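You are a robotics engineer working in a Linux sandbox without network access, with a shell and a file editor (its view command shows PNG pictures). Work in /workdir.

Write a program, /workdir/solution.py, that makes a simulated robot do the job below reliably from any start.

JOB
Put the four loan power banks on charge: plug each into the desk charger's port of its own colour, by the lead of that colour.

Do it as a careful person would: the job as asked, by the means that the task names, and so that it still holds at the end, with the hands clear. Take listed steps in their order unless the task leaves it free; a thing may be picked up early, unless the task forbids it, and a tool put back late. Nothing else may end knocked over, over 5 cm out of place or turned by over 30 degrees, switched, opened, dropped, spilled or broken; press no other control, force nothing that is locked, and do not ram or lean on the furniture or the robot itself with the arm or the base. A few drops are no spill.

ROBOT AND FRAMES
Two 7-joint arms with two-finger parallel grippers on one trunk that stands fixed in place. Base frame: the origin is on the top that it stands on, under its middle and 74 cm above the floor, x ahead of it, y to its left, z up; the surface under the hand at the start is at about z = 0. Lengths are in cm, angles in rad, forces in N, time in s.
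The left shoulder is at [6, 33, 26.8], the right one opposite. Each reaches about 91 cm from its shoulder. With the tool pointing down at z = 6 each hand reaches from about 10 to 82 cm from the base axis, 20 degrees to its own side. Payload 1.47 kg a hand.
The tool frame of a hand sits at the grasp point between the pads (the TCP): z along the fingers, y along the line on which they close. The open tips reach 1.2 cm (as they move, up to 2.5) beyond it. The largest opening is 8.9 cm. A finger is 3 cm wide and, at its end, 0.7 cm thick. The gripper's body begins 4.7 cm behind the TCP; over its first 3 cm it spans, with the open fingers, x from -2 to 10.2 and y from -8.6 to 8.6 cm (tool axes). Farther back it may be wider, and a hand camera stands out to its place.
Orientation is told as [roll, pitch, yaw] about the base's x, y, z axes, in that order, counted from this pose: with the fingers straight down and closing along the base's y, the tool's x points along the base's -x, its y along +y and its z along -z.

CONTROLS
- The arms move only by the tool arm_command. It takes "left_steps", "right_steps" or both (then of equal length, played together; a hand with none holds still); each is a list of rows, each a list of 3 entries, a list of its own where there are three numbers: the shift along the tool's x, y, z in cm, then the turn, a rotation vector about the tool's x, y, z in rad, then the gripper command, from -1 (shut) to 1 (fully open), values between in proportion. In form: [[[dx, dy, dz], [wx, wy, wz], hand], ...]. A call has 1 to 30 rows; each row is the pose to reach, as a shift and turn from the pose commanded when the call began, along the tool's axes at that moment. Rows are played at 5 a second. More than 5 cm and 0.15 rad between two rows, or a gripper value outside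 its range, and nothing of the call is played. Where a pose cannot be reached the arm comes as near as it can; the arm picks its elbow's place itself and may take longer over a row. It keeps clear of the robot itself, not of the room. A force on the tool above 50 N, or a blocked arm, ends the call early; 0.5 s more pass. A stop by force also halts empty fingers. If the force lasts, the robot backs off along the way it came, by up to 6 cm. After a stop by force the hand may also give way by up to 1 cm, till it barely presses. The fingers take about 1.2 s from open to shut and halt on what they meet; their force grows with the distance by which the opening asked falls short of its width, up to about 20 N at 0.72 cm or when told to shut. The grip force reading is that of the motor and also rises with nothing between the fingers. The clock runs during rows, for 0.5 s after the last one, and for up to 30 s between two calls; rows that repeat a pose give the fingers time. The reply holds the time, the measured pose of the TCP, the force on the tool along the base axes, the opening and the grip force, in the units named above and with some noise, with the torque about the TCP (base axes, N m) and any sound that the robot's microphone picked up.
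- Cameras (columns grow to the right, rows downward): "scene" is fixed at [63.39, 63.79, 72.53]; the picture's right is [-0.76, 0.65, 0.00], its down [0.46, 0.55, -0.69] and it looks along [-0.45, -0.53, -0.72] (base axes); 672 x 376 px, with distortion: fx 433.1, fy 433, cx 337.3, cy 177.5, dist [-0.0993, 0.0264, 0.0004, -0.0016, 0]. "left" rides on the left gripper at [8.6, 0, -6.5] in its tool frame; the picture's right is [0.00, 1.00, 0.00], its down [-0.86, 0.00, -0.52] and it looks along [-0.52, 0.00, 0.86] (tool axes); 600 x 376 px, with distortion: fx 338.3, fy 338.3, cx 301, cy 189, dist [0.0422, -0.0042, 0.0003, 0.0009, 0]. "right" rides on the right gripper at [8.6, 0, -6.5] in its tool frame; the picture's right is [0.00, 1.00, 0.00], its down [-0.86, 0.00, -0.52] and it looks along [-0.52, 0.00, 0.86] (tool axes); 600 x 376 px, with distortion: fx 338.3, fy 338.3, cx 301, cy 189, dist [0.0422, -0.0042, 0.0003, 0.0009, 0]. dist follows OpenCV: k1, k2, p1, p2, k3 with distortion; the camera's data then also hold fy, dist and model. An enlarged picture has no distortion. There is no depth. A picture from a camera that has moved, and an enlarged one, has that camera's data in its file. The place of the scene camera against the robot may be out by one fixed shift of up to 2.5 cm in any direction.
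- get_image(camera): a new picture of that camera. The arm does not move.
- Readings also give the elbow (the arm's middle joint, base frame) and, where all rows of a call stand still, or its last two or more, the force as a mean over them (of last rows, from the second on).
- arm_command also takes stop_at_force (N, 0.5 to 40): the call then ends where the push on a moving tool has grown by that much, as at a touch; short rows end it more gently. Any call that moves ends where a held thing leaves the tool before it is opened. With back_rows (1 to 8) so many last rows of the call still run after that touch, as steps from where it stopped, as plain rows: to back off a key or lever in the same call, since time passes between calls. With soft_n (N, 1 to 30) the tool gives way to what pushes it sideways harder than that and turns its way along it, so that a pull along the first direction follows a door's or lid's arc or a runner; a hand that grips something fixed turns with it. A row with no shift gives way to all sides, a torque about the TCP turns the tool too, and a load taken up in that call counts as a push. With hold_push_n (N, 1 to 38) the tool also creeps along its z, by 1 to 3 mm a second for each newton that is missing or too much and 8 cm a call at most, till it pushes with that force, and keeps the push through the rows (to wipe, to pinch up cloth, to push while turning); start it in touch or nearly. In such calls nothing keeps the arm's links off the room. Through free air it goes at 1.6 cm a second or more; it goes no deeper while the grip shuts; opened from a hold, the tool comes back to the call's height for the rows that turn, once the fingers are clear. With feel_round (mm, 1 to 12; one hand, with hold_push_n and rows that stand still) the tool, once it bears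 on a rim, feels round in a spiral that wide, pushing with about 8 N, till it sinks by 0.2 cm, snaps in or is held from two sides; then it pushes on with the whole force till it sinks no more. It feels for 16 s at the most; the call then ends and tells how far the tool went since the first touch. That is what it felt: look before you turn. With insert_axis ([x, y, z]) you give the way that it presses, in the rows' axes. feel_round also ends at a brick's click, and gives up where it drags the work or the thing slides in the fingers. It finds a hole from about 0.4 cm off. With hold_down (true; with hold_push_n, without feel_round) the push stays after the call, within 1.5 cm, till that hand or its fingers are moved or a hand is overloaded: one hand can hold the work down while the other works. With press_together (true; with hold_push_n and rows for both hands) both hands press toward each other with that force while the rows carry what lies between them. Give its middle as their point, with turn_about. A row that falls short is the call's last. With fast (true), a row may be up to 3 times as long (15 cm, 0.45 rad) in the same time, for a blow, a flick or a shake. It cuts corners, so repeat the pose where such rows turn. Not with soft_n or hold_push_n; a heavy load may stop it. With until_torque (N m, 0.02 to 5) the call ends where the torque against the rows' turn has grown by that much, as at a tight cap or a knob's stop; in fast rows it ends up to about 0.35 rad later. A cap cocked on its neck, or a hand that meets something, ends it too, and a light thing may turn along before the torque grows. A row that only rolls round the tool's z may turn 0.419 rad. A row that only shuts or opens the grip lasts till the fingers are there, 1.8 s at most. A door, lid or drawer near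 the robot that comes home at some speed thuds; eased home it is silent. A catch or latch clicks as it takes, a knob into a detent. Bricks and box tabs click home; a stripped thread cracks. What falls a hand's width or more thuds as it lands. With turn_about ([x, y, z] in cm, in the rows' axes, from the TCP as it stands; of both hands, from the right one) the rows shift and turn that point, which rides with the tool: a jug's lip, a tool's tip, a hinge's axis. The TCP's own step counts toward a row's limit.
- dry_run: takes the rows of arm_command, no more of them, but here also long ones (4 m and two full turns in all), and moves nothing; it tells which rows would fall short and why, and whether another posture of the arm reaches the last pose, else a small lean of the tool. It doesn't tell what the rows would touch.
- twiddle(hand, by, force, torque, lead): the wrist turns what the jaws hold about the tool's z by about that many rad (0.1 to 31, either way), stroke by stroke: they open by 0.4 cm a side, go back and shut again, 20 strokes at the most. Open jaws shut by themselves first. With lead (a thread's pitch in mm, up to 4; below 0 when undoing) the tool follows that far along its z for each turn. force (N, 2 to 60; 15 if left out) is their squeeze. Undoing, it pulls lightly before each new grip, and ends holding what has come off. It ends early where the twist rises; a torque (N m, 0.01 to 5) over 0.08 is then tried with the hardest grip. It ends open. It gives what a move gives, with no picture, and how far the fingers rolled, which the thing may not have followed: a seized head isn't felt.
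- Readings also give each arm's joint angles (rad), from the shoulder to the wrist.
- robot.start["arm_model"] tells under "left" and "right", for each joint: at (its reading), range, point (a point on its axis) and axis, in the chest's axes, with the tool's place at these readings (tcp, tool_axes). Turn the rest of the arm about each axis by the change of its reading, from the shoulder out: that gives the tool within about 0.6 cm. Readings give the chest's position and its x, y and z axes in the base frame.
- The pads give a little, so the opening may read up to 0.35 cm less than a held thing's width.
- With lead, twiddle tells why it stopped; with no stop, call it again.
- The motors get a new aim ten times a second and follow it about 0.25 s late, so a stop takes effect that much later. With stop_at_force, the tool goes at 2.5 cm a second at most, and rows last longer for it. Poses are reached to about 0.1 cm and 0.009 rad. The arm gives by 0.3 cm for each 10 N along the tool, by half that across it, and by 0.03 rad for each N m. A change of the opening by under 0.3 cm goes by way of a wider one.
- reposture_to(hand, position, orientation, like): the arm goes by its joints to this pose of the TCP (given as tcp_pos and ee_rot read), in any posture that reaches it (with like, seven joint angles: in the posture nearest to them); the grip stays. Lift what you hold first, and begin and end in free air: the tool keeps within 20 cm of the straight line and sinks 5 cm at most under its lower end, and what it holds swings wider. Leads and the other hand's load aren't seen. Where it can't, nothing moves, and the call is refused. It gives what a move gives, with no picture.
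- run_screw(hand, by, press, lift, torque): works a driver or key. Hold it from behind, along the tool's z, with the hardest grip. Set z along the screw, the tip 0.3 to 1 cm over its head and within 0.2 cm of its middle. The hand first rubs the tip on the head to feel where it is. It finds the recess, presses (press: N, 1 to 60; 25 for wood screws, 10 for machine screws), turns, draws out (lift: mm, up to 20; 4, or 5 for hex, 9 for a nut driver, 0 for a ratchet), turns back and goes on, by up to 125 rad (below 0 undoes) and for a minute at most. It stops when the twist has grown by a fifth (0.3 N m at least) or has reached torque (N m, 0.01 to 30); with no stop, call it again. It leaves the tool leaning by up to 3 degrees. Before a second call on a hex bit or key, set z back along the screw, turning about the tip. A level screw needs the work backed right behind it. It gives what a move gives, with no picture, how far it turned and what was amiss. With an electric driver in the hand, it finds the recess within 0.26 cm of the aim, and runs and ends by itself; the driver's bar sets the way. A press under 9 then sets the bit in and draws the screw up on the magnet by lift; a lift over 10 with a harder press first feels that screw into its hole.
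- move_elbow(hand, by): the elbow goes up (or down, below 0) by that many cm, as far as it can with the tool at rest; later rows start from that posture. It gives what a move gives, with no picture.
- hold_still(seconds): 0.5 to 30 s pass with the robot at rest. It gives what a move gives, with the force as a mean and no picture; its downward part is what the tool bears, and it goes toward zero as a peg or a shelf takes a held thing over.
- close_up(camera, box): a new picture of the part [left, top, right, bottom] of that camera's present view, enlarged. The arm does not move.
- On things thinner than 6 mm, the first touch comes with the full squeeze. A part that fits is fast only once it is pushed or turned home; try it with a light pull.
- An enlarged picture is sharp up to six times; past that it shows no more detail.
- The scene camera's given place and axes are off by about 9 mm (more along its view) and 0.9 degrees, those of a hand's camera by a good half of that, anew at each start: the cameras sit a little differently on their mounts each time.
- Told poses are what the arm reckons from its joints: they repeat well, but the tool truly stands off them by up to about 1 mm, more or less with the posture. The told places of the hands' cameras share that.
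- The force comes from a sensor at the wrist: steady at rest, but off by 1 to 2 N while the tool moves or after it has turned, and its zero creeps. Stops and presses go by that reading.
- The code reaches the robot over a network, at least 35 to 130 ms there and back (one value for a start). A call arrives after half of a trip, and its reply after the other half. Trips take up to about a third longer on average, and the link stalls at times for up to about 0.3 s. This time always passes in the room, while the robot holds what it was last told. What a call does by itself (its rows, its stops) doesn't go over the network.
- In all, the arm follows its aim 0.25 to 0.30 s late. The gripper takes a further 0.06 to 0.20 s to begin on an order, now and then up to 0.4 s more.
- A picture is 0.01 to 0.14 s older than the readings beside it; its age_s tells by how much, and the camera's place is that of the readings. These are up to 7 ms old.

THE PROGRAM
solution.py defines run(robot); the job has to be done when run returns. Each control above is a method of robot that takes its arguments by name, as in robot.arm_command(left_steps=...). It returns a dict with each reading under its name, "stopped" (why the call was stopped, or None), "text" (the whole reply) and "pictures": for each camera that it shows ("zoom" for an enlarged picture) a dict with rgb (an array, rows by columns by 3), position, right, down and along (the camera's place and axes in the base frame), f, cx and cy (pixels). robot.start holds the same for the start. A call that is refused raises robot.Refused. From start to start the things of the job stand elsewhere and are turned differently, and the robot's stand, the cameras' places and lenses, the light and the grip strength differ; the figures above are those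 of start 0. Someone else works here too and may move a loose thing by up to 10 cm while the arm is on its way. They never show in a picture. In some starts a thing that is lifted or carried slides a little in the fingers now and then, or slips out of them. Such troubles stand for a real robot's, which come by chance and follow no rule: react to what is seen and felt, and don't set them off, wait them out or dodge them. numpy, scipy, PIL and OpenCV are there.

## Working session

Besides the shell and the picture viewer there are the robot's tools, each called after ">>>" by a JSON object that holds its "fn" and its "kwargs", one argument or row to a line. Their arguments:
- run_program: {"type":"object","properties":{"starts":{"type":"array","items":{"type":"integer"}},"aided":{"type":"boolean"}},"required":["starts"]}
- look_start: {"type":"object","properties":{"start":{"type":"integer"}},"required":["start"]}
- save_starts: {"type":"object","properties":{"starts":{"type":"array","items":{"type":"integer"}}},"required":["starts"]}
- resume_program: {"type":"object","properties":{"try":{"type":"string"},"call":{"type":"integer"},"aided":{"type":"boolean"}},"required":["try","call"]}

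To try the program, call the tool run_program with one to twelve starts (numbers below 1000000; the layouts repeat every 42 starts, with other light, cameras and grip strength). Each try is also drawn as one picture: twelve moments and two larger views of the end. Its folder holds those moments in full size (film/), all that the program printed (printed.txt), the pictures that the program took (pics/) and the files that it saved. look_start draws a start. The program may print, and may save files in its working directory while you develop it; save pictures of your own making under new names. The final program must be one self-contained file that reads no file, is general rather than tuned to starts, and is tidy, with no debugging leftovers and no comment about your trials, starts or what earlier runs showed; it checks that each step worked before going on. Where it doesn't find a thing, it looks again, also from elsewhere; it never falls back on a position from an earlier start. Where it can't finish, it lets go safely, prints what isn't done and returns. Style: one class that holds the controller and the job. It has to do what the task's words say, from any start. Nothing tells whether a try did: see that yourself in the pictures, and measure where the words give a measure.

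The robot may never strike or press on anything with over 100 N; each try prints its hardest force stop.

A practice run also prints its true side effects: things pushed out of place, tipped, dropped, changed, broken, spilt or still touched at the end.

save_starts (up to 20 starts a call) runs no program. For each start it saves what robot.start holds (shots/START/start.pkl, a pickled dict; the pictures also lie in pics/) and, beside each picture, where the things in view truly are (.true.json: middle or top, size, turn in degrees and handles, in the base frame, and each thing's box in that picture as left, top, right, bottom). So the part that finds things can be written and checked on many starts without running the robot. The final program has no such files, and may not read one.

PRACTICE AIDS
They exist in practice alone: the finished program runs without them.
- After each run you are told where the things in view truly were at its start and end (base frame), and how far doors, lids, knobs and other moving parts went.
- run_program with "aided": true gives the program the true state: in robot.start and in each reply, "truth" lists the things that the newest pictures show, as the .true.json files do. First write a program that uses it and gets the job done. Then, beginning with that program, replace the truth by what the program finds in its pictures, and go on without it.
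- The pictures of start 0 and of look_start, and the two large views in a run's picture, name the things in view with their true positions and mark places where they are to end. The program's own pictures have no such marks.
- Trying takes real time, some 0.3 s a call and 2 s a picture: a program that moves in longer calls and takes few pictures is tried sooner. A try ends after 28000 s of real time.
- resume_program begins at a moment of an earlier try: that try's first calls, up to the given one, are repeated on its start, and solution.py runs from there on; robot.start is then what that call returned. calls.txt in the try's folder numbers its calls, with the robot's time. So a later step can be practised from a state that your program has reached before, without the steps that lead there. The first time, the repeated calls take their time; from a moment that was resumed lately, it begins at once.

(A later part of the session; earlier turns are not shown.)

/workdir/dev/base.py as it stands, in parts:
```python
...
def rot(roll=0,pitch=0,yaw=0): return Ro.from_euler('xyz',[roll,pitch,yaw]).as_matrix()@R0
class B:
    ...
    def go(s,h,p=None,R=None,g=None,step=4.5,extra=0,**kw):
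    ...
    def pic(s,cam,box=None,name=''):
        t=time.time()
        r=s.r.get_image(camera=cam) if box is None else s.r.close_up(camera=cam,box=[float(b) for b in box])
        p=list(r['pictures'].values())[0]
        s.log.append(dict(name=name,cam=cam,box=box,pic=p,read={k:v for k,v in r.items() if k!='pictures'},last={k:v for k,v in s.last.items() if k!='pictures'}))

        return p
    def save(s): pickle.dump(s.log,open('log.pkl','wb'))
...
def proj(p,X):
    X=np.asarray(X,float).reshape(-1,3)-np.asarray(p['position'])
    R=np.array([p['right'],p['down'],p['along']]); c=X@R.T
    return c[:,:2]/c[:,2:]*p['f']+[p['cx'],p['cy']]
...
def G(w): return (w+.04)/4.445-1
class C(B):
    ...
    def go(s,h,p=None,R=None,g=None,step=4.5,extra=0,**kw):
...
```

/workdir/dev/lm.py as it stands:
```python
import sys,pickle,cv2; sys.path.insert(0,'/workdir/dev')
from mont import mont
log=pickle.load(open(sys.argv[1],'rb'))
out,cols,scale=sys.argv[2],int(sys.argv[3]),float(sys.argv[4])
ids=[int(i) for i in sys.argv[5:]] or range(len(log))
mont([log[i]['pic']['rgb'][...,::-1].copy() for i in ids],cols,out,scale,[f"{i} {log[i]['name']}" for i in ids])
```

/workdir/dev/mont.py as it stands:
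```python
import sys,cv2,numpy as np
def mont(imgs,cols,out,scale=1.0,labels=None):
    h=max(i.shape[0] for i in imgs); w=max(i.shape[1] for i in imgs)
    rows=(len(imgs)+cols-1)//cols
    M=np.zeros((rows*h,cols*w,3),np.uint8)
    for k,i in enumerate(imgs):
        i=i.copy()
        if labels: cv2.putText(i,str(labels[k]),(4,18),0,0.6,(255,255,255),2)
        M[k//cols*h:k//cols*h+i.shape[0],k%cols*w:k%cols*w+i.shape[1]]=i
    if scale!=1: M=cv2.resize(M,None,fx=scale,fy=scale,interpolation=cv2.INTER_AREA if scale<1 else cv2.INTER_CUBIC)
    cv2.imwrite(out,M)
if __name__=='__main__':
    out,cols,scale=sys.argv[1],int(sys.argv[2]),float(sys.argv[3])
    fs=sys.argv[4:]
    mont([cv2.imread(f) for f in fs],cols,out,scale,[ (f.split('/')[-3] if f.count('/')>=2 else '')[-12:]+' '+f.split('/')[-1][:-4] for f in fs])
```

View /workdir/v/a.png

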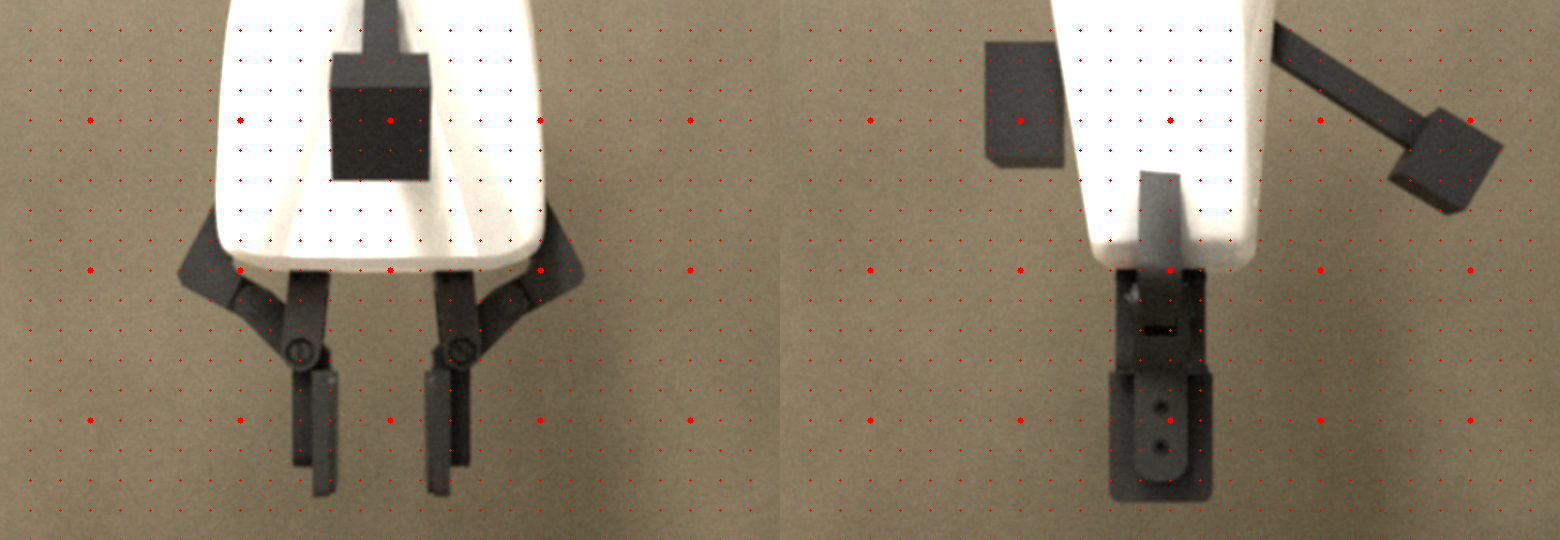

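```bash
cd /workdir; mkdir -p src; cat > src/a_vision.py <<'E'
"""Put four power banks on charge, each by the lead and charger port of its colour.

The printed patches of the charger locate the rack and calibrate the hand
cameras. Each plug is then found on the desk, gripped by its sides, measured in
the fingers and pushed into its port until it snaps. Lengths are in cm.
"""
from itertools import product
from types import SimpleNamespace

import cv2
import numpy as np
from scipy import ndimage
from scipy.optimize import least_squares
from scipy.spatial import cKDTree
from scipy.spatial.transform import Rotation

SIDE = {"left": 1, "right": -1}
OTHER = {"left": "right", "right": "left"}

# Log ratios (red to green, blue to green) of each colour against white.
HUES = {"red": (1.2, 0.0), "yellow": (0.2, -1.6), "green": (-1.05, -0.65), "blue": (-0.8, 0.75)}

# Half sizes of a plug's body, the length of its metal shell, and the half
# sizes of the dark mouth of the port that takes it.
PLUGS = {
    "wide": SimpleNamespace(half=np.array([1.3, 0.8, 0.45]), shell=1.2, mouth=(0.66, 0.28)),
    "small": SimpleNamespace(half=np.array([1.2, 0.65, 0.4]), shell=0.7, mouth=(0.478, 0.18)),
}
ROUNDING = 0.2
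SLEEVE_RADIUS = 0.28
CORD_RADIUS = 0.18
RIM = 0.08
CORNERS = np.array(list(product((-1, 1), repeat=3)))

# The rack, in a frame at the middle of the charger's row of ports, x inward.
PORT_HEIGHT = 4.2
CHARGER_PORTS = (np.arange(4) - 1.5) * 3.4
BANK_PORTS = (-23.5, -14.5, 14.5, 23.5)
PATCH_HALF_WIDTH = 1.3
TOP_PATCH_X = (0.395, 2.385)
TOP_PATCH_Z = 1.613
FRONT_PATCH_X = 0.04
FRONT_PATCH_TOP = 1.28
RACK_BOX = ((-0.3, 17.0), (-29.0, 29.0), (-PORT_HEIGHT, 2.2))

# The hand, in a frame at the TCP: x away from its camera, z up the fingers.
TO_TOOL = np.diag([-1.0, 1.0, -1.0])
CAMERA_PLACE = np.array([-8.6, 0.0, 6.5])
CAMERA_AXIS = np.array([0.517, 0.0, -0.856])
FINGER_REACH = 2.53
FINGER_HALF_WIDTH = 1.6
FINGER_THICKNESS = 0.75
FULL_OPENING = 8.89


def turn(angles):
    """Rotation matrix of [roll, pitch, yaw]."""
    return Rotation.from_euler("xyz", angles).as_matrix()


def placed(pose, points):
    """Points given in the frame of a pose [x, y, z, roll, pitch, yaw], in the base frame."""
    return np.asarray(points, float) @ turn(pose[3:]).T + pose[:3]


def within(pose, points):
    """Points given in the base frame, in the frame of a pose."""
    return (np.asarray(points, float) - pose[:3]) @ turn(pose[3:])


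def wrapped(angle):
    return (angle + np.pi) % (2 * np.pi) - np.pi


def unit(vectors):
    return vectors / np.linalg.norm(vectors, axis=-1, keepdims=True)


# ---------------------------------------------------------------- cameras

def make_view(picture, mount, white):
    """A picture with its camera model, corrected for mount error and colour cast."""
    left, _, right = np.linalg.svd([picture["right"], picture["down"], picture["along"]])
    rgb = np.asarray(picture["rgb"], np.float32)
    view = SimpleNamespace(
        rgb=rgb, size=np.array(rgb.shape[1::-1]),
        chroma=chroma(cv2.GaussianBlur(rgb, (0, 0), 0.8)) - np.float32(white),
        told_origin=np.array(picture["position"], float), told_axes=left @ right,
        focal=np.array([picture["f"], picture.get("fy", picture["f"])], float),
        centre=np.array([picture["cx"], picture["cy"]], float),
        dist=np.array(picture.get("dist", np.zeros(5)), float))
    return remount(view, mount)


def remount(view, mount):
    """Apply a mount error: a shift and a rotation vector in the camera's axes."""
    view.origin = view.told_origin + mount[:3] @ view.told_axes
    view.axes = Rotation.from_rotvec(mount[3:]).as_matrix() @ view.told_axes
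    return view


def project(view, points):
    seen = (np.asarray(points, float) - view.origin) @ view.axes.T
    depth = np.maximum(seen[..., 2], 0.5)
    x, y = seen[..., 0] / depth, seen[..., 1] / depth
    k1, k2, p1, p2, k3 = view.dist
    r = np.minimum(x * x + y * y, 2.0)
    gain = 1 + r * (k1 + r * (k2 + r * k3))
    bent = np.stack([x * gain + 2 * p1 * x * y + p2 * (r + 2 * x * x),
                     y * gain + 2 * p2 * x * y + p1 * (r + 2 * y * y)], -1)
    return bent * view.focal + view.centre


def on_level(view, pixels, height):
    """Where the rays through the pixels meet a level plane."""
    (fx, fy), (cx, cy) = view.focal, view.centre
    matrix = np.array([[fx, 0, cx], [0, fy, cy], [0, 0, 1]])
    flat = cv2.undistortPoints(np.array(pixels, float).reshape(-1, 1, 2), matrix, view.dist)[:, 0]
    rays = np.c_[flat, np.ones(len(flat))] @ view.axes
    return view.origin + rays * ((height - view.origin[2]) / np.minimum(rays[:, 2:], -0.05))


def scale_at(view, point):
    """Pixels per cm at a point."""
    return view.focal[0] / max((point - view.origin) @ view.axes[2], 1.0)


def in_picture(view, pixels, margin=2):
    return ((pixels > margin) & (pixels < view.size - 1 - margin)).all(-1)


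def sample(image, pixels):
    pixels = np.asarray(pixels, np.float32)
    grid = pixels.reshape(len(pixels), -1, 2)
    values = cv2.remap(image, grid, None, cv2.INTER_LINEAR, borderMode=cv2.BORDER_REPLICATE)
    return values.reshape(pixels.shape[:-1] + image.shape[2:])


def chroma(rgb):
    logs = np.log(rgb + 8)
    return logs[..., ::2] - logs[..., 1:2]


def tint(view, colour):
    """Per pixel, about 1 on the colour and 0 or less on anything else."""
    a, b = HUES[colour]
    u, v = view.chroma[..., 0], view.chroma[..., 1]
    return (u * a + v * b - np.abs(u * b - v * a)) / (a * a + b * b)


def colour_mask(view, colour, level=0.33):
    return (tint(view, colour) > level).astype(np.uint8)


def colour_at(view, points):
    """The colour that the picture shows at these points, or None."""
    pixels = project(view, points)
    if not in_picture(view, pixels).all():
        return None
    strength = {colour: np.median(sample(tint(view, colour), pixels)) for colour in HUES}
    best = max(strength, key=strength.get)
    return best if strength[best] > 0.25 else None


def blank_out(mask, view, corners):
    """Clear the part of a mask that a convex body covers."""
    pixels = np.clip(project(view, corners), -5000, 5000)
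    cv2.fillConvexPoly(mask, cv2.convexHull(np.round(pixels).astype(np.int32)), 0)


# ---------------------------------------------------------------- the rack

def top_patches():
    return np.array([(np.mean(TOP_PATCH_X), y, TOP_PATCH_Z) for y in CHARGER_PORTS])


def find_charger(view):
    """Rough rack pose and port colours from the row of patches on the charger, or None."""
    spots = []
    for colour in HUES:
        count, labels, stats, centres = cv2.connectedComponentsWithStats(colour_mask(view, colour))
        found = []
        for index in np.flatnonzero(stats[1:, 4] >= 20) + 1:
            rows, columns = np.nonzero(labels == index)
            hull = cv2.convexHull(np.c_[columns, rows])[:, 0]
            outline = on_level(view, hull, PORT_HEIGHT + TOP_PATCH_Z)
            middle, sides, _ = cv2.minAreaRect(outline[:, :2].astype(np.float32))
            solid = stats[index, 4] > 0.95 * cv2.contourArea(hull)
            if solid and 1.5 < min(sides) < 2.7 and 2.0 < max(sides) < 3.3:
                found.append(middle)
        spots.append(found)
    for row in map(np.array, product(*spots)):
        order = np.argsort(row[:, 1])
        across = row[order[-1]] - row[order[0]]
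        pose = np.array([0, 0, PORT_HEIGHT, 0, 0, np.arctan2(-across[0], across[1])])
        misfit = row[order] - placed(pose, top_patches())[:, :2]
        pose[:2] = misfit.mean(0)
        if np.abs(misfit - pose[:2]).max() < 0.5:
            return pose, [list(HUES)[index] for index in order]
    return None


def patch_centres(view, rack, colours):
    """Pairs of a top patch's middle (rack frame) and its pixel."""
    pairs = []
    for colour, patch in zip(colours, top_patches()):
        point = placed(rack, patch)
        scale = scale_at(view, point)
        count, labels, stats, centres = cv2.connectedComponentsWithStats(colour_mask(view, colour))
        away = np.linalg.norm(centres - project(view, point), axis=1) / scale
        for index in np.argsort(away):
            if index and away[index] < 2.5 and stats[index, 4] > scale ** 2:
                if ndimage.binary_fill_holes(labels == index).sum() < 1.03 * stats[index, 4]:
                    pairs.append((patch, centres[index]))
                    break
    return pairs


def charger_edges():
    """Points on the borders of the charger's patches and the borders' directions."""
    near, far = TOP_PATCH_X
    lines = []
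    for y in CHARGER_PORTS:
        sides = (y - PATCH_HALF_WIDTH, y + PATCH_HALF_WIDTH)
        for x, z in ((near, TOP_PATCH_Z), (far, TOP_PATCH_Z), (FRONT_PATCH_X, FRONT_PATCH_TOP)):
            lines.append([(x, side, z) for side in sides])
        for side in sides:
            lines.append([(near, side, TOP_PATCH_Z), (far, side, TOP_PATCH_Z)])
            lines.append([(FRONT_PATCH_X, side, -0.8), (FRONT_PATCH_X, side, FRONT_PATCH_TOP)])
    start, end = np.array(lines).transpose(1, 0, 2)
    shares = np.linspace(0.15, 0.85, 5)
    points = np.concatenate([start + share * (end - start) for share in shares])
    return points, np.tile(unit(end - start), (len(shares), 1))


def find_edges(view, points, directions, reach):
    """The strongest edge across each model edge: pixels, normals and which are valid."""
    pixels = project(view, points)
    along = unit(project(view, points + 0.01 * directions) - pixels)
    normals = along[:, ::-1] * [1, -1]
    offsets = np.arange(-reach - 2, reach + 2.01, 0.25)
    scan = pixels[:, None] + offsets[:, None] * normals[:, None]
    profile = np.mean([sample(view.rgb, scan + k * along[:, None]) for k in (-1, 0, 1)], axis=0)
    slope = np.linalg.norm(ndimage.gaussian_filter1d(profile, 3, axis=1, order=1), axis=2)
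    peak = slope[:, 8:-8].argmax(1) + 8
    before, top, after = (slope[np.arange(len(peak)), peak + k] for k in (-1, 0, 1))
    fine = 0.5 * (before - after) / np.minimum(before - 2 * top + after, -1e-6)
    shift = offsets[peak] + 0.25 * np.clip(fine, -1, 1)
    valid = (top > 1.5) & (top >= before) & (top >= after) & in_picture(view, pixels, reach + 3)
    return pixels + shift[:, None] * normals, normals, valid


def fit_charger(views, rack, colours):
    """Mount error of a camera and pose of the rack from several views, or None."""
    def pose_of(x):
        return np.r_[x[6:9], 0, 0, x[9]]

    def priors(x):
        return np.r_[x[:3] / 1.0, x[3:6] / 0.02, (x[8] - PORT_HEIGHT) / 0.1]

    def centre_errors(x):
        return np.concatenate([project(remount(view, x[:6]), placed(pose_of(x), patch)) - pixel
                               for view, patch, pixel in centres] + [priors(x)])

    def edge_points(x, index):
        return placed(pose_of(x), points) + x[10 + 3 * index:13 + 3 * index]

    def edge_errors(x):
        errors = []
        for index, (view, (pixels, normals, valid)) in enumerate(zip(views, found)):
            offsets = project(remount(view, x[:6]), edge_points(x, index)) - pixels
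            errors.append((offsets * normals).sum(1)[valid])
        return np.concatenate(errors + [0.3 * priors(x), x[10:] / 0.07])

    centres = [(view, *pair) for view in views for pair in patch_centres(view, rack, colours)]
    if len(centres) < 12:
        return None
    x = least_squares(centre_errors, np.r_[np.zeros(6), rack[:3], rack[5]], loss="soft_l1", f_scale=2).x
    # Each view gets a small shift of its own, for the arm's error in that posture.
    x = np.r_[x, np.zeros(3 * len(views))]
    points, directions = charger_edges()
    for reach in (4, 2):
        found = [find_edges(remount(view, x[:6]), edge_points(x, index),
                            directions @ turn(pose_of(x)[3:]).T, reach)
                 for index, view in enumerate(views)]
        fit = least_squares(edge_errors, x, loss="soft_l1", f_scale=0.4, x_scale="jac", max_nfev=20)
        x = fit.x
    if np.median(np.abs(fit.fun)) > 0.35 or len(fit.fun) < 0.6 * len(points) * len(views):
        return None
    return x[:6], pose_of(x)


def find_port(view, port, kind, reach):
    """Refine a port's pose within its face by the grey rim round its mouth, or None."""
    cell = 0.01
    mouth = np.array(PLUGS[kind].mouth)

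    def grid(margin):
        counts = np.round((mouth + margin) / cell).astype(int)
        return np.meshgrid(*(np.arange(-n, n + 1) * cell for n in counts), indexing="ij")

    y, z = grid(2.5 * RIM)
    outside = np.maximum(np.abs(y) - mouth[0], np.abs(z) - mouth[1])
    template = cv2.GaussianBlur(np.float32((outside > 0) & (outside <= RIM)), (0, 0), 1.5)
    y, z = grid(2.5 * RIM + reach)
    face = sample(view.rgb, project(view, placed(port, np.stack([0 * y, y, z], -1))))
    grey = cv2.GaussianBlur(face, (0, 0), 1.0).min(2)
    ridges = cv2.morphologyEx(grey, cv2.MORPH_TOPHAT, np.ones((17, 17), np.uint8))
    match = cv2.matchTemplate(np.sqrt(ridges + 2), template, cv2.TM_CCOEFF_NORMED)
    best = np.array(np.unravel_index(match.argmax(), match.shape))
    shift = (best - (np.array(match.shape) - 1) / 2) * cell
    note("port match", match.max(), shift)  #DBG
    if match.max() < 0.4 or np.abs(shift).max() > reach - cell:
        return None
    return np.r_[placed(port, [0, *shift]), port[3:]]


# ---------------------------------------------------------------- plugs

def distance_field(mask):
    """Pixels to the border of a mask, negative inside."""
    inside = cv2.distanceTransform(mask, cv2.DIST_L2, 5)
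    outside = cv2.distanceTransform(1 - mask, cv2.DIST_L2, 5)
    field = np.clip(np.where(mask > 0, 0.5 - inside, outside - 0.5), -500, 500)
    return cv2.GaussianBlur(field.astype(np.float32), (0, 0), 1.0)


def plug_outline(view, pose, kind):
    """Points (plug frame) on the outline that a plug's body and sleeve show to a camera."""
    half = PLUGS[kind].half
    eye = within(pose, view.origin)
    core = CORNERS * (half - ROUNDING)
    ring = core[cv2.convexHull(np.float32(project(view, placed(pose, core))), returnPoints=False)[:, 0]]
    edges = np.roll(ring, -1, 0) - ring
    normals = unit(np.cross(ring - eye, edges))
    normals *= np.sign((normals * ring).sum(1))[:, None]
    body = [ring + ROUNDING * unit(normals + np.roll(normals, 1, 0))]
    for corner, edge, normal in zip(ring, edges, normals):
        count = int(np.linalg.norm(np.cross(edge, unit(eye))) / 0.25) + 1
        body.append(corner + np.outer((np.arange(count) + 0.5) / count, edge) + ROUNDING * normal)
    body = np.concatenate(body)

    axis = np.outer(-half[0] - np.arange(0, 1.3, 0.15), [1, 0, 0])
    miss = np.linalg.norm(np.cross(unit(body - eye)[:, None], axis - eye), axis=2).min(1)
    flank = SLEEVE_RADIUS * unit(np.cross([1, 0, 0], eye))
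    sleeve = np.concatenate([axis[1:7] + flank, axis[1:7] - flank])
    beyond_body = ((sleeve[:, None] - ring) * normals).sum(2).max(1) > ROUNDING + 0.1
    return np.concatenate([body[miss > SLEEVE_RADIUS + 0.12], sleeve[beyond_body]])


def outline_errors(view, field, pose, outline):
    """How far, in cm, each outline point lies from the border of the plug's colour."""
    pixels = project(view, placed(pose, outline))
    errors = ndimage.map_coordinates(field, pixels.T[::-1], float, order=1, mode="nearest")
    return errors / scale_at(view, pose[:3])


def fit_outline(sights, kind, pose_of, start, spread):
    """Fit the parameters of pose_of to (view, field) pairs; gives them and the mean misfit.

    spread tells how far each parameter is expected to lie from its start.
    """
    def errors(x):
        pose = pose_of(x)
        return np.concatenate([outline_errors(view, field, pose, outline)
                               for (view, field), outline in zip(sights, outlines)]
                              + [0.02 * (x - start) / spread])

    x = start = np.array(start, float)
    for tolerance in (0.1, 0.02):
        outlines = [plug_outline(view, pose_of(x), kind) for view, _ in sights]
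        fit = least_squares(errors, x, loss="cauchy", f_scale=tolerance, max_nfev=15, ftol=1e-3)
        x = fit.x
    return x, np.minimum(np.abs(fit.fun[:-len(x)]), 0.15).mean()


def lying_height(kind, roll):
    half = PLUGS[kind].half
    return half[1] * abs(np.sin(roll)) + half[2] * abs(np.cos(roll))


def desk_map(view, mask, low, high, cell, height):
    """A mask as seen from straight above, and the place of each of its cells."""
    x, y = np.meshgrid(*(np.arange(a, b, cell) for a, b in zip(low, high)), indexing="ij")
    places = np.stack([x, y, np.full_like(x, height)], -1)
    pixels = project(view, places)
    return ((sample(np.float32(mask), pixels) > 0.5) & in_picture(view, pixels)).astype(np.uint8), places


def thick_spots(top, places, cell):
    """Places where a lead is thicker than its cord, the thickest first."""
    depth = cv2.GaussianBlur(cv2.distanceTransform(top, cv2.DIST_L2, 5) * cell, (0, 0), 0.35 / cell)
    spots = []
    while depth.max() > 0.15 and len(spots) < 6:
        spot = places[np.unravel_index(depth.argmax(), depth.shape)]
        depth[np.linalg.norm(places - spot, axis=2) < 1.8] = 0
        spots.append(spot)
    return spots


def recognise_plug(view, mask, spot):
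    """The kind and pose of lying plug that best explain the colour round a spot."""
    cell = 0.08
    top, places = desk_map(view, mask, spot[:2] - 3.6, spot[:2] + 3.6, cell, 0.5)
    count = int(2.6 / cell)
    x, y = np.mgrid[-count:count + 1, -count:count + 1] * cell
    matches = []
    for yaw in np.arange(-np.pi, np.pi, np.pi / 18):
        ahead, aside = x * np.cos(yaw) + y * np.sin(yaw), np.abs(y * np.cos(yaw) - x * np.sin(yaw))
        shape = (np.abs(ahead) < 1.25) & (aside < 0.7) | (ahead < 0) & (aside < SLEEVE_RADIUS)
        template = np.where(shape, 1, -0.6) * ((ahead > -2.4) & (ahead < 2.0) & (aside < 1.2))
        match = cv2.matchTemplate(np.float32(top), np.float32(template), cv2.TM_CCORR)
        row, column = np.unravel_index(match.argmax(), match.shape)
        matches.append((match.max(), *places[row + count, column + count, :2], yaw))
    best = max(matches)
    rival = max(match for match in matches if abs(wrapped(match[3] - best[3])) > 0.8)

    sights = [(view, distance_field(mask))]
    plugs = []
    for match, kind, roll in product((best, rival), PLUGS, (0, np.pi / 2)):
        def pose_of(x):
            return np.array([x[0], x[1], lying_height(kind, roll), roll, 0, x[2]])
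        x, misfit = fit_outline(sights, kind, pose_of, match[1:], np.ones(3))
        plugs.append(SimpleNamespace(kind=kind, pose=pose_of(x), misfit=misfit))
    note("recognise", [(p.kind[0], int(p.pose[3]), round(float(p.misfit), 3)) for p in plugs])  #DBG
    return min(plugs, key=lambda plug: plug.misfit)

E
cat > dev/t.py <<'E'
import pickle,time,json
def note(*a): pass
exec(open('src/a_vision.py').read())
np.set_printoptions(precision=2,suppress=True,linewidth=170)
for s in range(42):
    st=pickle.load(open(f'shots/{s}/start.pkl','rb')); o=[];rack=None
    for c in ['left','right','scene']:
        v=make_view(st['pictures'][c],np.zeros(6),(0.03,-.1)); r=find_charger(v)
        o.append('-' if r is None else c[0])
        if r is not None and c!='scene':
            rack,cols=r
            w=np.median(sample(v.chroma,project(v,placed(rack,[(3.5,y,1.6) for y in range(-5,6)]))),0)
            ch=sample(v.chroma,project(v,placed(rack,top_patches())))-w
    if rack is None: print(s,o); continue
    th={t['name']:t for c in ['scene','left','right'] for t in json.load(open(f'shots/{s}/pics/000_{c}.true.json'))['things'] if 'plug' in t['name']}
    d=min((np.hypot(max(0,rack[0]-t['centre'][0]),max(0,abs(t['centre'][1]-rack[1])-29)),n) for n,t in th.items())
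    print(s,''.join(o),rack[[0,1,5]],''.join(c[0] for c in cols),w,ch.ravel() if s%3==0 else '','%.1f %s'%d)
E
python3 dev/t.py
```

```text
0 lr- [42.67  0.48 -0.  ] bgry [0.   0.03] [-0.52  0.57 -0.71 -0.52  0.98 -0.12  0.19 -1.36] 3.7 wide yellow plug
1 l-- [ 42.76 -10.14  -0.  ] bgry [-0.04  0.06]  3.7 wide yellow plug
2 lr- [43.1  -0.57 -0.  ] bgry [0.01 0.04]  5.0 small red plug
3 l-- [42.08 -0.49 -0.  ] bgry [-0.01  0.04] [-0.64  0.58 -0.77 -0.55  1.03 -0.13  0.21 -1.46] 2.5 wide yellow plug
4 lrs [41.55 -6.2   0.  ] bgry [0.   0.06]  3.2 wide green plug
5 -r- [42.13 10.35  0.  ] bgry [-0.02  0.04]  7.5 small red plug
6 lr- [43.    4.69  0.02] bgry [-0.03  0.07] [-0.59  0.58 -0.78 -0.56  1.01 -0.12  0.19 -1.41] 11.5 small blue plug
7 lr- [42.09 -5.01 -0.  ] bgry [-0.    0.05]  11.2 small red plug
8 lr- [41.65 -0.6  -0.  ] bgry [-0.05  0.06]  4.0 wide yellow plug
9 lr- [42.38 -0.4   0.  ] bgry [-0.03  0.07] [-0.57  0.58 -0.77 -0.55  0.97 -0.13  0.21 -1.39] 2.7 wide green plug
10 lr- [42.32 -0.85  0.  ] bgry [0.02 0.05]  4.1 wide yellow plug
11 l-- [42.04  9.37  0.  ] bgry [-0.06  0.09]  5.2 small blue plug
12 lr- [42.32  0.47  0.  ] bgry [0.01 0.04] [-0.59  0.59 -0.81 -0.58  1.01 -0.13  0.2  -1.49] 11.9 wide yellow plug
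13 lr- [42.18 -5.47  0.01] bgry [-0.    0.06]  5.9 small red plug
14 l-- [41.64 -1.07  0.01] bgry [0.01 0.02]  6.4 wide blue plug
15 lr- [42.49 -4.78  0.01] bgry [-0.01  0.06] [-0.53  0.58 -0.7  -0.51  0.93 -0.11  0.19 -1.17] 5.2 wide green plug
16 lr- [42.41 -9.43 -0.  ] bgry [-0.06  0.08]  3.3 wide blue plug
17 lr- [42.66 -0.36  0.01] bgry [-0.    0.04]  9.2 small blue plug
18 lr- [42.48  4.37 -0.  ] bgry [-0.    0.08] [-0.54  0.58 -0.76 -0.54  0.97 -0.13  0.19 -1.31] 6.1 wide green plug
19 -r- [42.3   9.51 -0.  ] bgry [-0.04  0.1 ]  5.2 small red plug
20 lr- [42.17 -0.14 -0.02] bgry [-0.03  0.09]  4.7 wide green plug
21 lr- [41.89 10.34  0.01] bgry [-0.03  0.06] [-0.56  0.59 -0.79 -0.56  0.97 -0.13  0.19 -1.33] 2.7 wide yellow plug
22 lrs [42.49  4.69 -0.01] bgry [0.01 0.04]  2.7 wide yellow plug
23 l-- [42.76 -0.71 -0.  ] bgry [0.02 0.07]  5.4 wide yellow plug
24 lr- [43.41  0.15  0.  ] bgry [-0.01  0.04] [-0.54  0.59 -0.72 -0.54  0.95 -0.13  0.2  -1.31] 5.0 small red plug
25 lr- [42.62 -0.2  -0.  ] bgry [-0.09  0.12]  4.7 wide green plug
26 lr- [42.84 -5.28  0.01] bgry [-0.04  0.11]  7.8 wide yellow plug
27 lr- [42.58 -4.82  0.  ] bgry [-0.01  0.07] [-0.55  0.59 -0.72 -0.52  0.97 -0.11  0.2  -1.23] 7.0 small red plug
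28 lr- [42.61  9.98 -0.01] bgry [-0.04  0.07]  3.7 wide yellow plug
29 lrs [42.53 -0.98 -0.01] bgry [ 0.07 -0.03]  2.8 small red plug
30 l-- [41.95  0.    0.  ] bgry [-0.07  0.11] [-0.6   0.61 -0.84 -0.55  1.06 -0.14  0.2  -1.52] 7.5 small red plug
31 ['-', '-', '-']
32 lr- [42.62  6.25  0.  ] bgry [0.01 0.05]  11.5 small blue plug
33 lr- [42.41 -0.15 -0.  ] bgry [-0.01  0.06] [-0.55  0.59 -0.76 -0.54  0.98 -0.12  0.19 -1.37] 2.2 wide yellow plug
34 lr- [41.92  0.13 -0.  ] bgry [-0.01  0.05]  4.7 small red plug
35 -r- [42.14 -4.93 -0.  ] bgry [0.02 0.05]  3.3 small blue plug
36 lr- [42.68  0.46 -0.  ] bgry [-0.05  0.07] [-0.52  0.58 -0.76 -0.52  0.94 -0.13  0.2  -1.32] 9.8 small blue plug
37 lr- [42.55 10.58 -0.  ] bgry [-0.    0.03]  4.8 small red plug
38 -r- [42.62  5.76  0.01] bgry [-0.04  0.07]  8.7 wide yellow plug
39 lr- [42.44  0.78 -0.  ] bgry [ 0.08 -0.  ] [-0.51  0.59 -0.73 -0.51  0.97 -0.15  0.19 -1.42] 3.3 small red plug
40 lr- [41.72 -0.18 -0.  ] bgry [-0.02  0.06]  5.3 wide green plug
41 l-- [42.33 -5.63 -0.  ] bgry [0.   0.05]  2.6 wide yellow plug
```

```bash
cd /workdir; cat dev/base.py > solution.py; cat >> solution.py <<'E'
def T(b,n):
    b.pic('right'); print([(t['centre'],t['yaw'],t['tilt'],t['foot_top_z']) for t in b.log[-1]['read']['truth'] if t['name']==n])
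def run(robot):
    b=C(robot); h='right'
    b.go('left',[28,44,32],rot(0,0,.9))
    yaw=np.radians(-60); c=np.array([39,-9.3,0])-.6*np.array([np.cos(yaw),np.sin(yaw),0])
    R=rot(0,0,yaw+np.pi/2)
    b.go(h,c+[0,0,10],R,g=G(.4),extra=2)
    b.go(h,c+[0,0,4],R,extra=1,step=2)
    b.go(h,c+[0,0,3],R,step=.1,stop_at_force=2)
    T(b,'wide yellow plug')
    b.go(h,extra=1,hold_push_n=3)
    b.go(h,b.cmd[h][0]-[4,0,0],step=.4,hold_push_n=3)
    T(b,'wide yellow plug')
    b.cmd[h]=b.pose(h)
    b.go(h,b.cmd[h][0]+[0,0,6])
    T(b,'wide yellow plug')
    yaw=np.radians(4); c=np.array([36.2,-44.3,0])-(.35+.65)*np.array([np.cos(yaw),np.sin(yaw),0]); R=rot(0,0,yaw)
    b.go(h,c+[0,0,10],R,g=G(2.6),extra=2); b.cmd[h]=b.pose(h)
    b.go(h,c+[0,0,2.65],R,step=1,extra=2)
    b.go(h,g=-1)
    b.go(h,c+[0,0,7],R,step=2)
    b.go(h,[38,-23.5,6.45],rot(),step=2,extra=2)
    T(b,'small green plug')
    b.pic(h,[226,220,376,370],name='hold')
    b.go(h,[39,-23.5,6.45],rot(),step=2,extra=2)
    b.pic(h,[251,300,351,370],name='gap')
    for dy,dz in [(0,0),(.1,0),(.17,0),(-.1,0),(-.17,0),(0,.1),(0,.17),(0,-.1),(0,-.17)]:
        print(dy,dz)
        b.go(h,[39.5,-23.5+dy,6.45+dz],rot(),step=1,extra=1)
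        b.go(h,[40.9,-23.5+dy,6.45+dz],rot(),step=.1,stop_at_force=4)
        if b.last.get('heard'): break
        b.go(h,[39.5,-23.5+dy,6.45+dz],step=.3)
    b.go(h,[39.5,-23.5,6.45],rot(),step=1,extra=1)
    for x in np.arange(40,41.3,.15): b.go(h,[x,-23.5,6.45],extra=1)
    T(b,'small green plug')
    for x in np.arange(40.7,39.7,-.1): b.go(h,[x,-23.5,6.45],extra=1)
    b.save()
E
```

```text
(no output)
```

>>> {"fn": "run_program", "kwargs": {
  "starts": [0],
  "aided": true
}}

```text
start 0: the program ran to its end; ended at 87 s after 67 calls; force stops 0; side effects: loan lead green c is still touched; picture: runs/012_start0/film.png
truly, at the start (base frame, cm): blue charging lead middle [25.2, 37.8, 0.2]; wide blue plug middle [36.9, 40.2, 0.5], turned -93.0 degrees; small blue plug middle [36.5, 34.3, 0.4], turned -93.0 degrees; red charging lead middle [26.4, 4.7, 0.3]; wide red plug middle [23.6, 16.1, 0.5], turned 0.0 degrees; small red plug middle [29.6, 16.2, 0.4], turned 0.0 degrees; yellow charging lead middle [30.4, -1.3, 0.3]; wide yellow plug middle [39.0, -9.3, 0.5], turned -150.0 degrees; small yellow plug middle [34.0, -12.7, 0.4], turned -147.0 degrees; green charging lead middle [24.6, -42.2, 0.2]; wide green plug middle [35.9, -38.3, 0.5], turned -86.0 degrees; small green plug middle [36.2, -44.3, 0.4], turned -86.0 degrees
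truly, at the end (base frame, cm): blue charging lead middle [25.2, 37.8, 0.2]; wide blue plug middle [36.9, 40.2, 0.5], turned -93.0 degrees; small blue plug middle [36.5, 34.3, 0.4], turned -93.0 degrees; red charging lead middle [26.4, 4.7, 0.3]; wide red plug middle [23.6, 16.1, 0.5], turned 0.0 degrees; small red plug middle [29.6, 16.2, 0.4], turned 0.0 degrees; yellow charging lead middle [30.1, -1.3, 0.3]; wide yellow plug middle [37.2, -9.6, 0.5], turned -153.0 degrees; small yellow plug middle [34.0, -12.7, 0.4], turned -147.0 degrees; green charging lead middle [29.5, -32.1, 1.2]; small green plug middle [40.6, -23.5, 4.2], turned -90.0 degrees
 0.01  0.1 ] [0.002, -0.003, -0.004] F [-0.1, -0.1, 0.3] 1.25 stopped in row 7 (right hand): the force on the tool changed by as much as was asked; the commanded pose now lies on the row's line, as far along as the tool got 65.5  
go [ 39.5  -23.5    6.28] err [-0.04  0.02  0.07] [0.002, -0.002, -0.004] F [-0.1, -0.1, 0.0] 1.25  66.6  
go [ 39.5  -23.5    6.45] err [-0.03 -0.01  0.04] [0.002, -0.002, -0.004] F [-0.2, -0.1, -0.2] 1.25  67.6  
go [ 40.   -23.5    6.45] err [-0.02 -0.02 -0.02] [0.002, -0.002, -0.004] F [-0.3, 0.1, -1.3] 1.25  68.6  
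go [ 40.15 -23.5    6.45] err [-0.11 -0.02 -0.03] [0.002, 0.001, -0.004] F [-1.6, 0.1, -3.0] 1.25  69.7  
go [ 40.3  -23.5    6.45] err [-0.12 -0.04  0.  ] [0.0, 0.003, -0.004] F [-3.8, 0.1, -2.4] 1.25  70.7  
go [ 40.45 -23.5    6.45] err [-0.22 -0.04  0.  ] [0.0, 0.005, -0.004] F [-5.7, -0.3, -0.9] 1.25  71.8  
go [ 40.6  -23.5    6.45] err [-0.26  0.01 -0.03] [0.0, 0.005, -0.004] F [-7.3, -0.6, 0.3] 1.25  72.8  
go [ 40.75 -23.5    6.45] err [-0.36  0.01 -0.02] [0.0, 0.008, -0.004] F [-9.8, -0.9, 2.1] 1.25  73.8  
go [ 40.9  -23.5    6.45] err [-0.44 -0.02  0.01] [0.0, 0.008, -0.002] F [-11.5, -0.3, 3.1] 1.25  74.8  
go [ 41.05 -23.5    6.45] err [-0.4  0.   0. ] [0.0, 0.008, -0.004] F [-9.5, -1.3, 1.6] 1.25  75.8 snap 
go [ 41.2  -23.5    6.45] err [-0.4  -0.02  0.01] [-0.002, 0.008, -0.004] F [-11.2, -1.3, 2.9] 1.25  76.8  
[([41.6, -23.5, 4.2], -90.0, 91, [3.8, 4.6])]
go [ 40.7  -23.5    6.45] err [ 0.07 -0.02  0.  ] [0.001, -0.002, -0.005] F [2.8, -0.8, -6.7] 1.25  77.9  
go [ 40.6  -23.5    6.45] err [ 0.17 -0.03  0.  ] [0.003, -0.003, -0.004] F [4.6, 0.9, -8.2] 1.25  78.9  
go [ 40.5  -23.5    6.45] err [ 0.26 -0.03  0.  ] [0.003, -0.005, -0.005] F [6.2, 0.3, -8.5] 1.25  79.9  
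go [ 40.4  -23.5    6.45] err [ 0.34 -0.05  0.05] [0.003, -0.01, -0.005] F [7.6, 0.0, -7.1] 1.25  81.0  
go [ 40.3  -23.5    6.45] err [ 0.33 -0.02  0.04] [0.003, -0.01, -0.005] F [7.5, -0.3, -6.4] 1.25  82.0  
go [ 40.2  -23.5    6.45] err [ 0.35 -0.06  0.04] [0.003, -0.01, -0.005] F [9.0, 0.7, -7.8] 1.25  83.0  
go [ 40.1  -23.5    6.45] err [ 0.39 -0.03  0.02] [0.003, -0.011, -0.007] F [8.9, 0.8, -8.0] 1.25  84.0  
go [ 40.   -23.5    6.45] err [0.05 0.02 0.06] [0.002, -0.004, -0.004] F [0.4, -0.2, -0.7] 1.25  85.2 pop 
go [ 39.9  -23.5    6.45] err [-0.03 -0.02  0.05] [0.002, -0.002, -0.004] F [0.1, 0.0, -0.2] 1.25  86.2  
go [ 39.8  -23.5    6.45] err [-0.06  0.    0.06] [0.002, -0.002, -0.004] F [-0.1, 0.0, 0.0] 1.25  87.2
```

```bash
cd /workdir; head -58 runs/012_start0/printed.txt | sed 's/stopped in row/stop/; s/(right hand).*got//' | grep -v "^go . 39.5" | cut -c1-130;  python3 dev/lm.py runs/012_start0/log.pkl v/a.png 4 .8 0 1 4 5
```

```text
go [28. 44. 32.] err [ 0.02 -0.03 -0.01] [-0.002, 0.0, 0.899] F [0.8, 0.5, 2.0] 8.89  2.8  
go [38.7  -8.78 10.  ] err [-0.01  0.01 -0.03] [0.002, 0.002, 0.525] F [0.0, 0.2, 0.1] 0.36  5.0  
go [38.7  -8.78  4.  ] err [-0.01 -0.04  0.02] [0.002, 0.002, 0.525] F [0.1, 0.2, 0.2] 0.36  6.5  
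go [38.7  -8.78  3.  ] err [0.   0.01 0.35] [0.002, 0.002, 0.525] F [0.0, 0.2, 0.2] 0.31 stop 9  8.8  
[([39.0, -9.3, 0.4], -150.0, 90, [0.0, 0.9])]
go [38.7  -8.78  3.35] err [ 0.03  0.02 -0.01] [0.002, 0.002, 0.525] F [-1.5, -1.1, 5.7] 0.23  9.9  
go [34.7  -8.78  3.35] err [ 0.02 -0.05  0.05] [-0.002, 0.0, 0.523] F [1.3, -2.0, 4.8] 0.39  12.5  
[([37.4, -9.5, 0.6], -155.0, 90, [0.0, 1.3])]
go [34.72 -8.83  9.4 ] err [-0.06  0.05 -0.19] [0.001, 0.0, 0.525] F [0.0, 0.0, -0.1] 0.36  13.6  
[([37.2, -9.6, 0.5], -153.0, 90, [0.0, 0.9])]
go [ 35.2  -44.37  10.  ] err [-0.03  0.04 -0.22] [0.0, 0.003, 0.072] F [0.0, -0.2, -0.2] 2.65  16.2  
go [ 35.2  -44.37   2.65] err [0.07 0.01 0.01] [0.002, -0.005, 0.065] F [0.1, -0.2, -0.2] 2.65  18.8  
go [ 35.2  -44.37   2.65] err [0.07 0.01 0.01] [0.002, -0.005, 0.065] F [0.1, -0.2, -0.2] 1.27  20.1  
go [ 35.2  -44.37   7.  ] err [ 0.05 -0.02  0.02] [0.002, -0.005, 0.063] F [0.0, -0.4, -0.2] 1.27  21.3  
go [ 38.   -23.5    6.45] err [0.1  0.08 0.07] [0.003, -0.005, -0.005] F [0.1, -0.4, -0.4] 1.27  24.5  
[([39.0, -23.4, 4.3], -90.0, 90, [3.9, 4.7])]
go [ 39.   -23.5    6.45] err [ 0.05 -0.02  0.02] [0.002, -0.005, -0.005] F [0.1, -0.3, -0.3] 1.25  25.8  
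0 0
go [ 40.9  -23.5    6.45] err [-0.71 -0.02  0.04] [0.003, -0.005, -0.005] F [-0.2, 0.4, -0.6] 1.25 stop 9  29.2  
0.1 0
go [ 40.9  -23.4    6.45] err [-0.82 -0.03  0.04] [0.002, -0.005, -0.005] F [-1.2, 0.1, -0.1] 1.25 stop 9  33.9  
0.17 0
go [ 40.9  -23.33   6.45] err [-0.85  0.    0.03] [0.002, -0.005, -0.005] F [-0.8, 0.0, -0.1] 1.25 stop 9  38.5  
-0.1 0
go [ 40.9  -23.6    6.45] err [-0.77  0.01  0.04] [0.002, -0.005, -0.005] F [-0.9, 0.4, -0.4] 1.25 stop 9  42.9  
-0.17 0
go [ 40.9  -23.67   6.45] err [-0.83  0.03  0.02] [0.002, -0.005, -0.005] F [-1.1, -0.4, -0.1] 1.25 stop 8  47.4  
0 0.1
go [ 40.9  -23.5    6.55] err [-0.75 -0.02 -0.01] [0.002, -0.002, -0.004] F [-1.0, 0.1, -0.9] 1.25 stop 10  52.0  
0 0.17
go [ 40.9  -23.5    6.62] err [-0.72 -0.01 -0.04] [0.002, -0.002, -0.004] F [-0.4, -0.1, -1.3] 1.25 stop 10  56.8  
0 -0.1
go [ 40.9  -23.5    6.35] err [-0.81  0.01  0.01] [0.002, -0.002, -0.004] F [-1.5, 0.0, 0.0] 1.25 stop 10  61.6  
0 -0.17
go [ 40.9  -23.5    6.28] err [-0.92  0.01  0.1 ] [0.002, -0.003, -0.004] F [-0.1, -0.1, 0.3] 1.25 stop 7  65.5  
go [ 40.   -23.5    6.45] err [-0.02 -0.02 -0.02] [0.002, -0.002, -0.004] F [-0.3, 0.1, -1.3] 1.25  68.6  
go [ 40.15 -23.5    6.45] err [-0.11 -0.02 -0.03] [0.002, 0.001, -0.004] F [-1.6, 0.1, -3.0] 1.25  69.7  
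go [ 40.3  -23.5    6.45] err [-0.12 -0.04  0.  ] [0.0, 0.003, -0.004] F [-3.8, 0.1, -2.4] 1.25  70.7  
go [ 40.45 -23.5    6.45] err [-0.22 -0.04  0.  ] [0.0, 0.005, -0.004] F [-5.7, -0.3, -0.9] 1.25  71.8  
```

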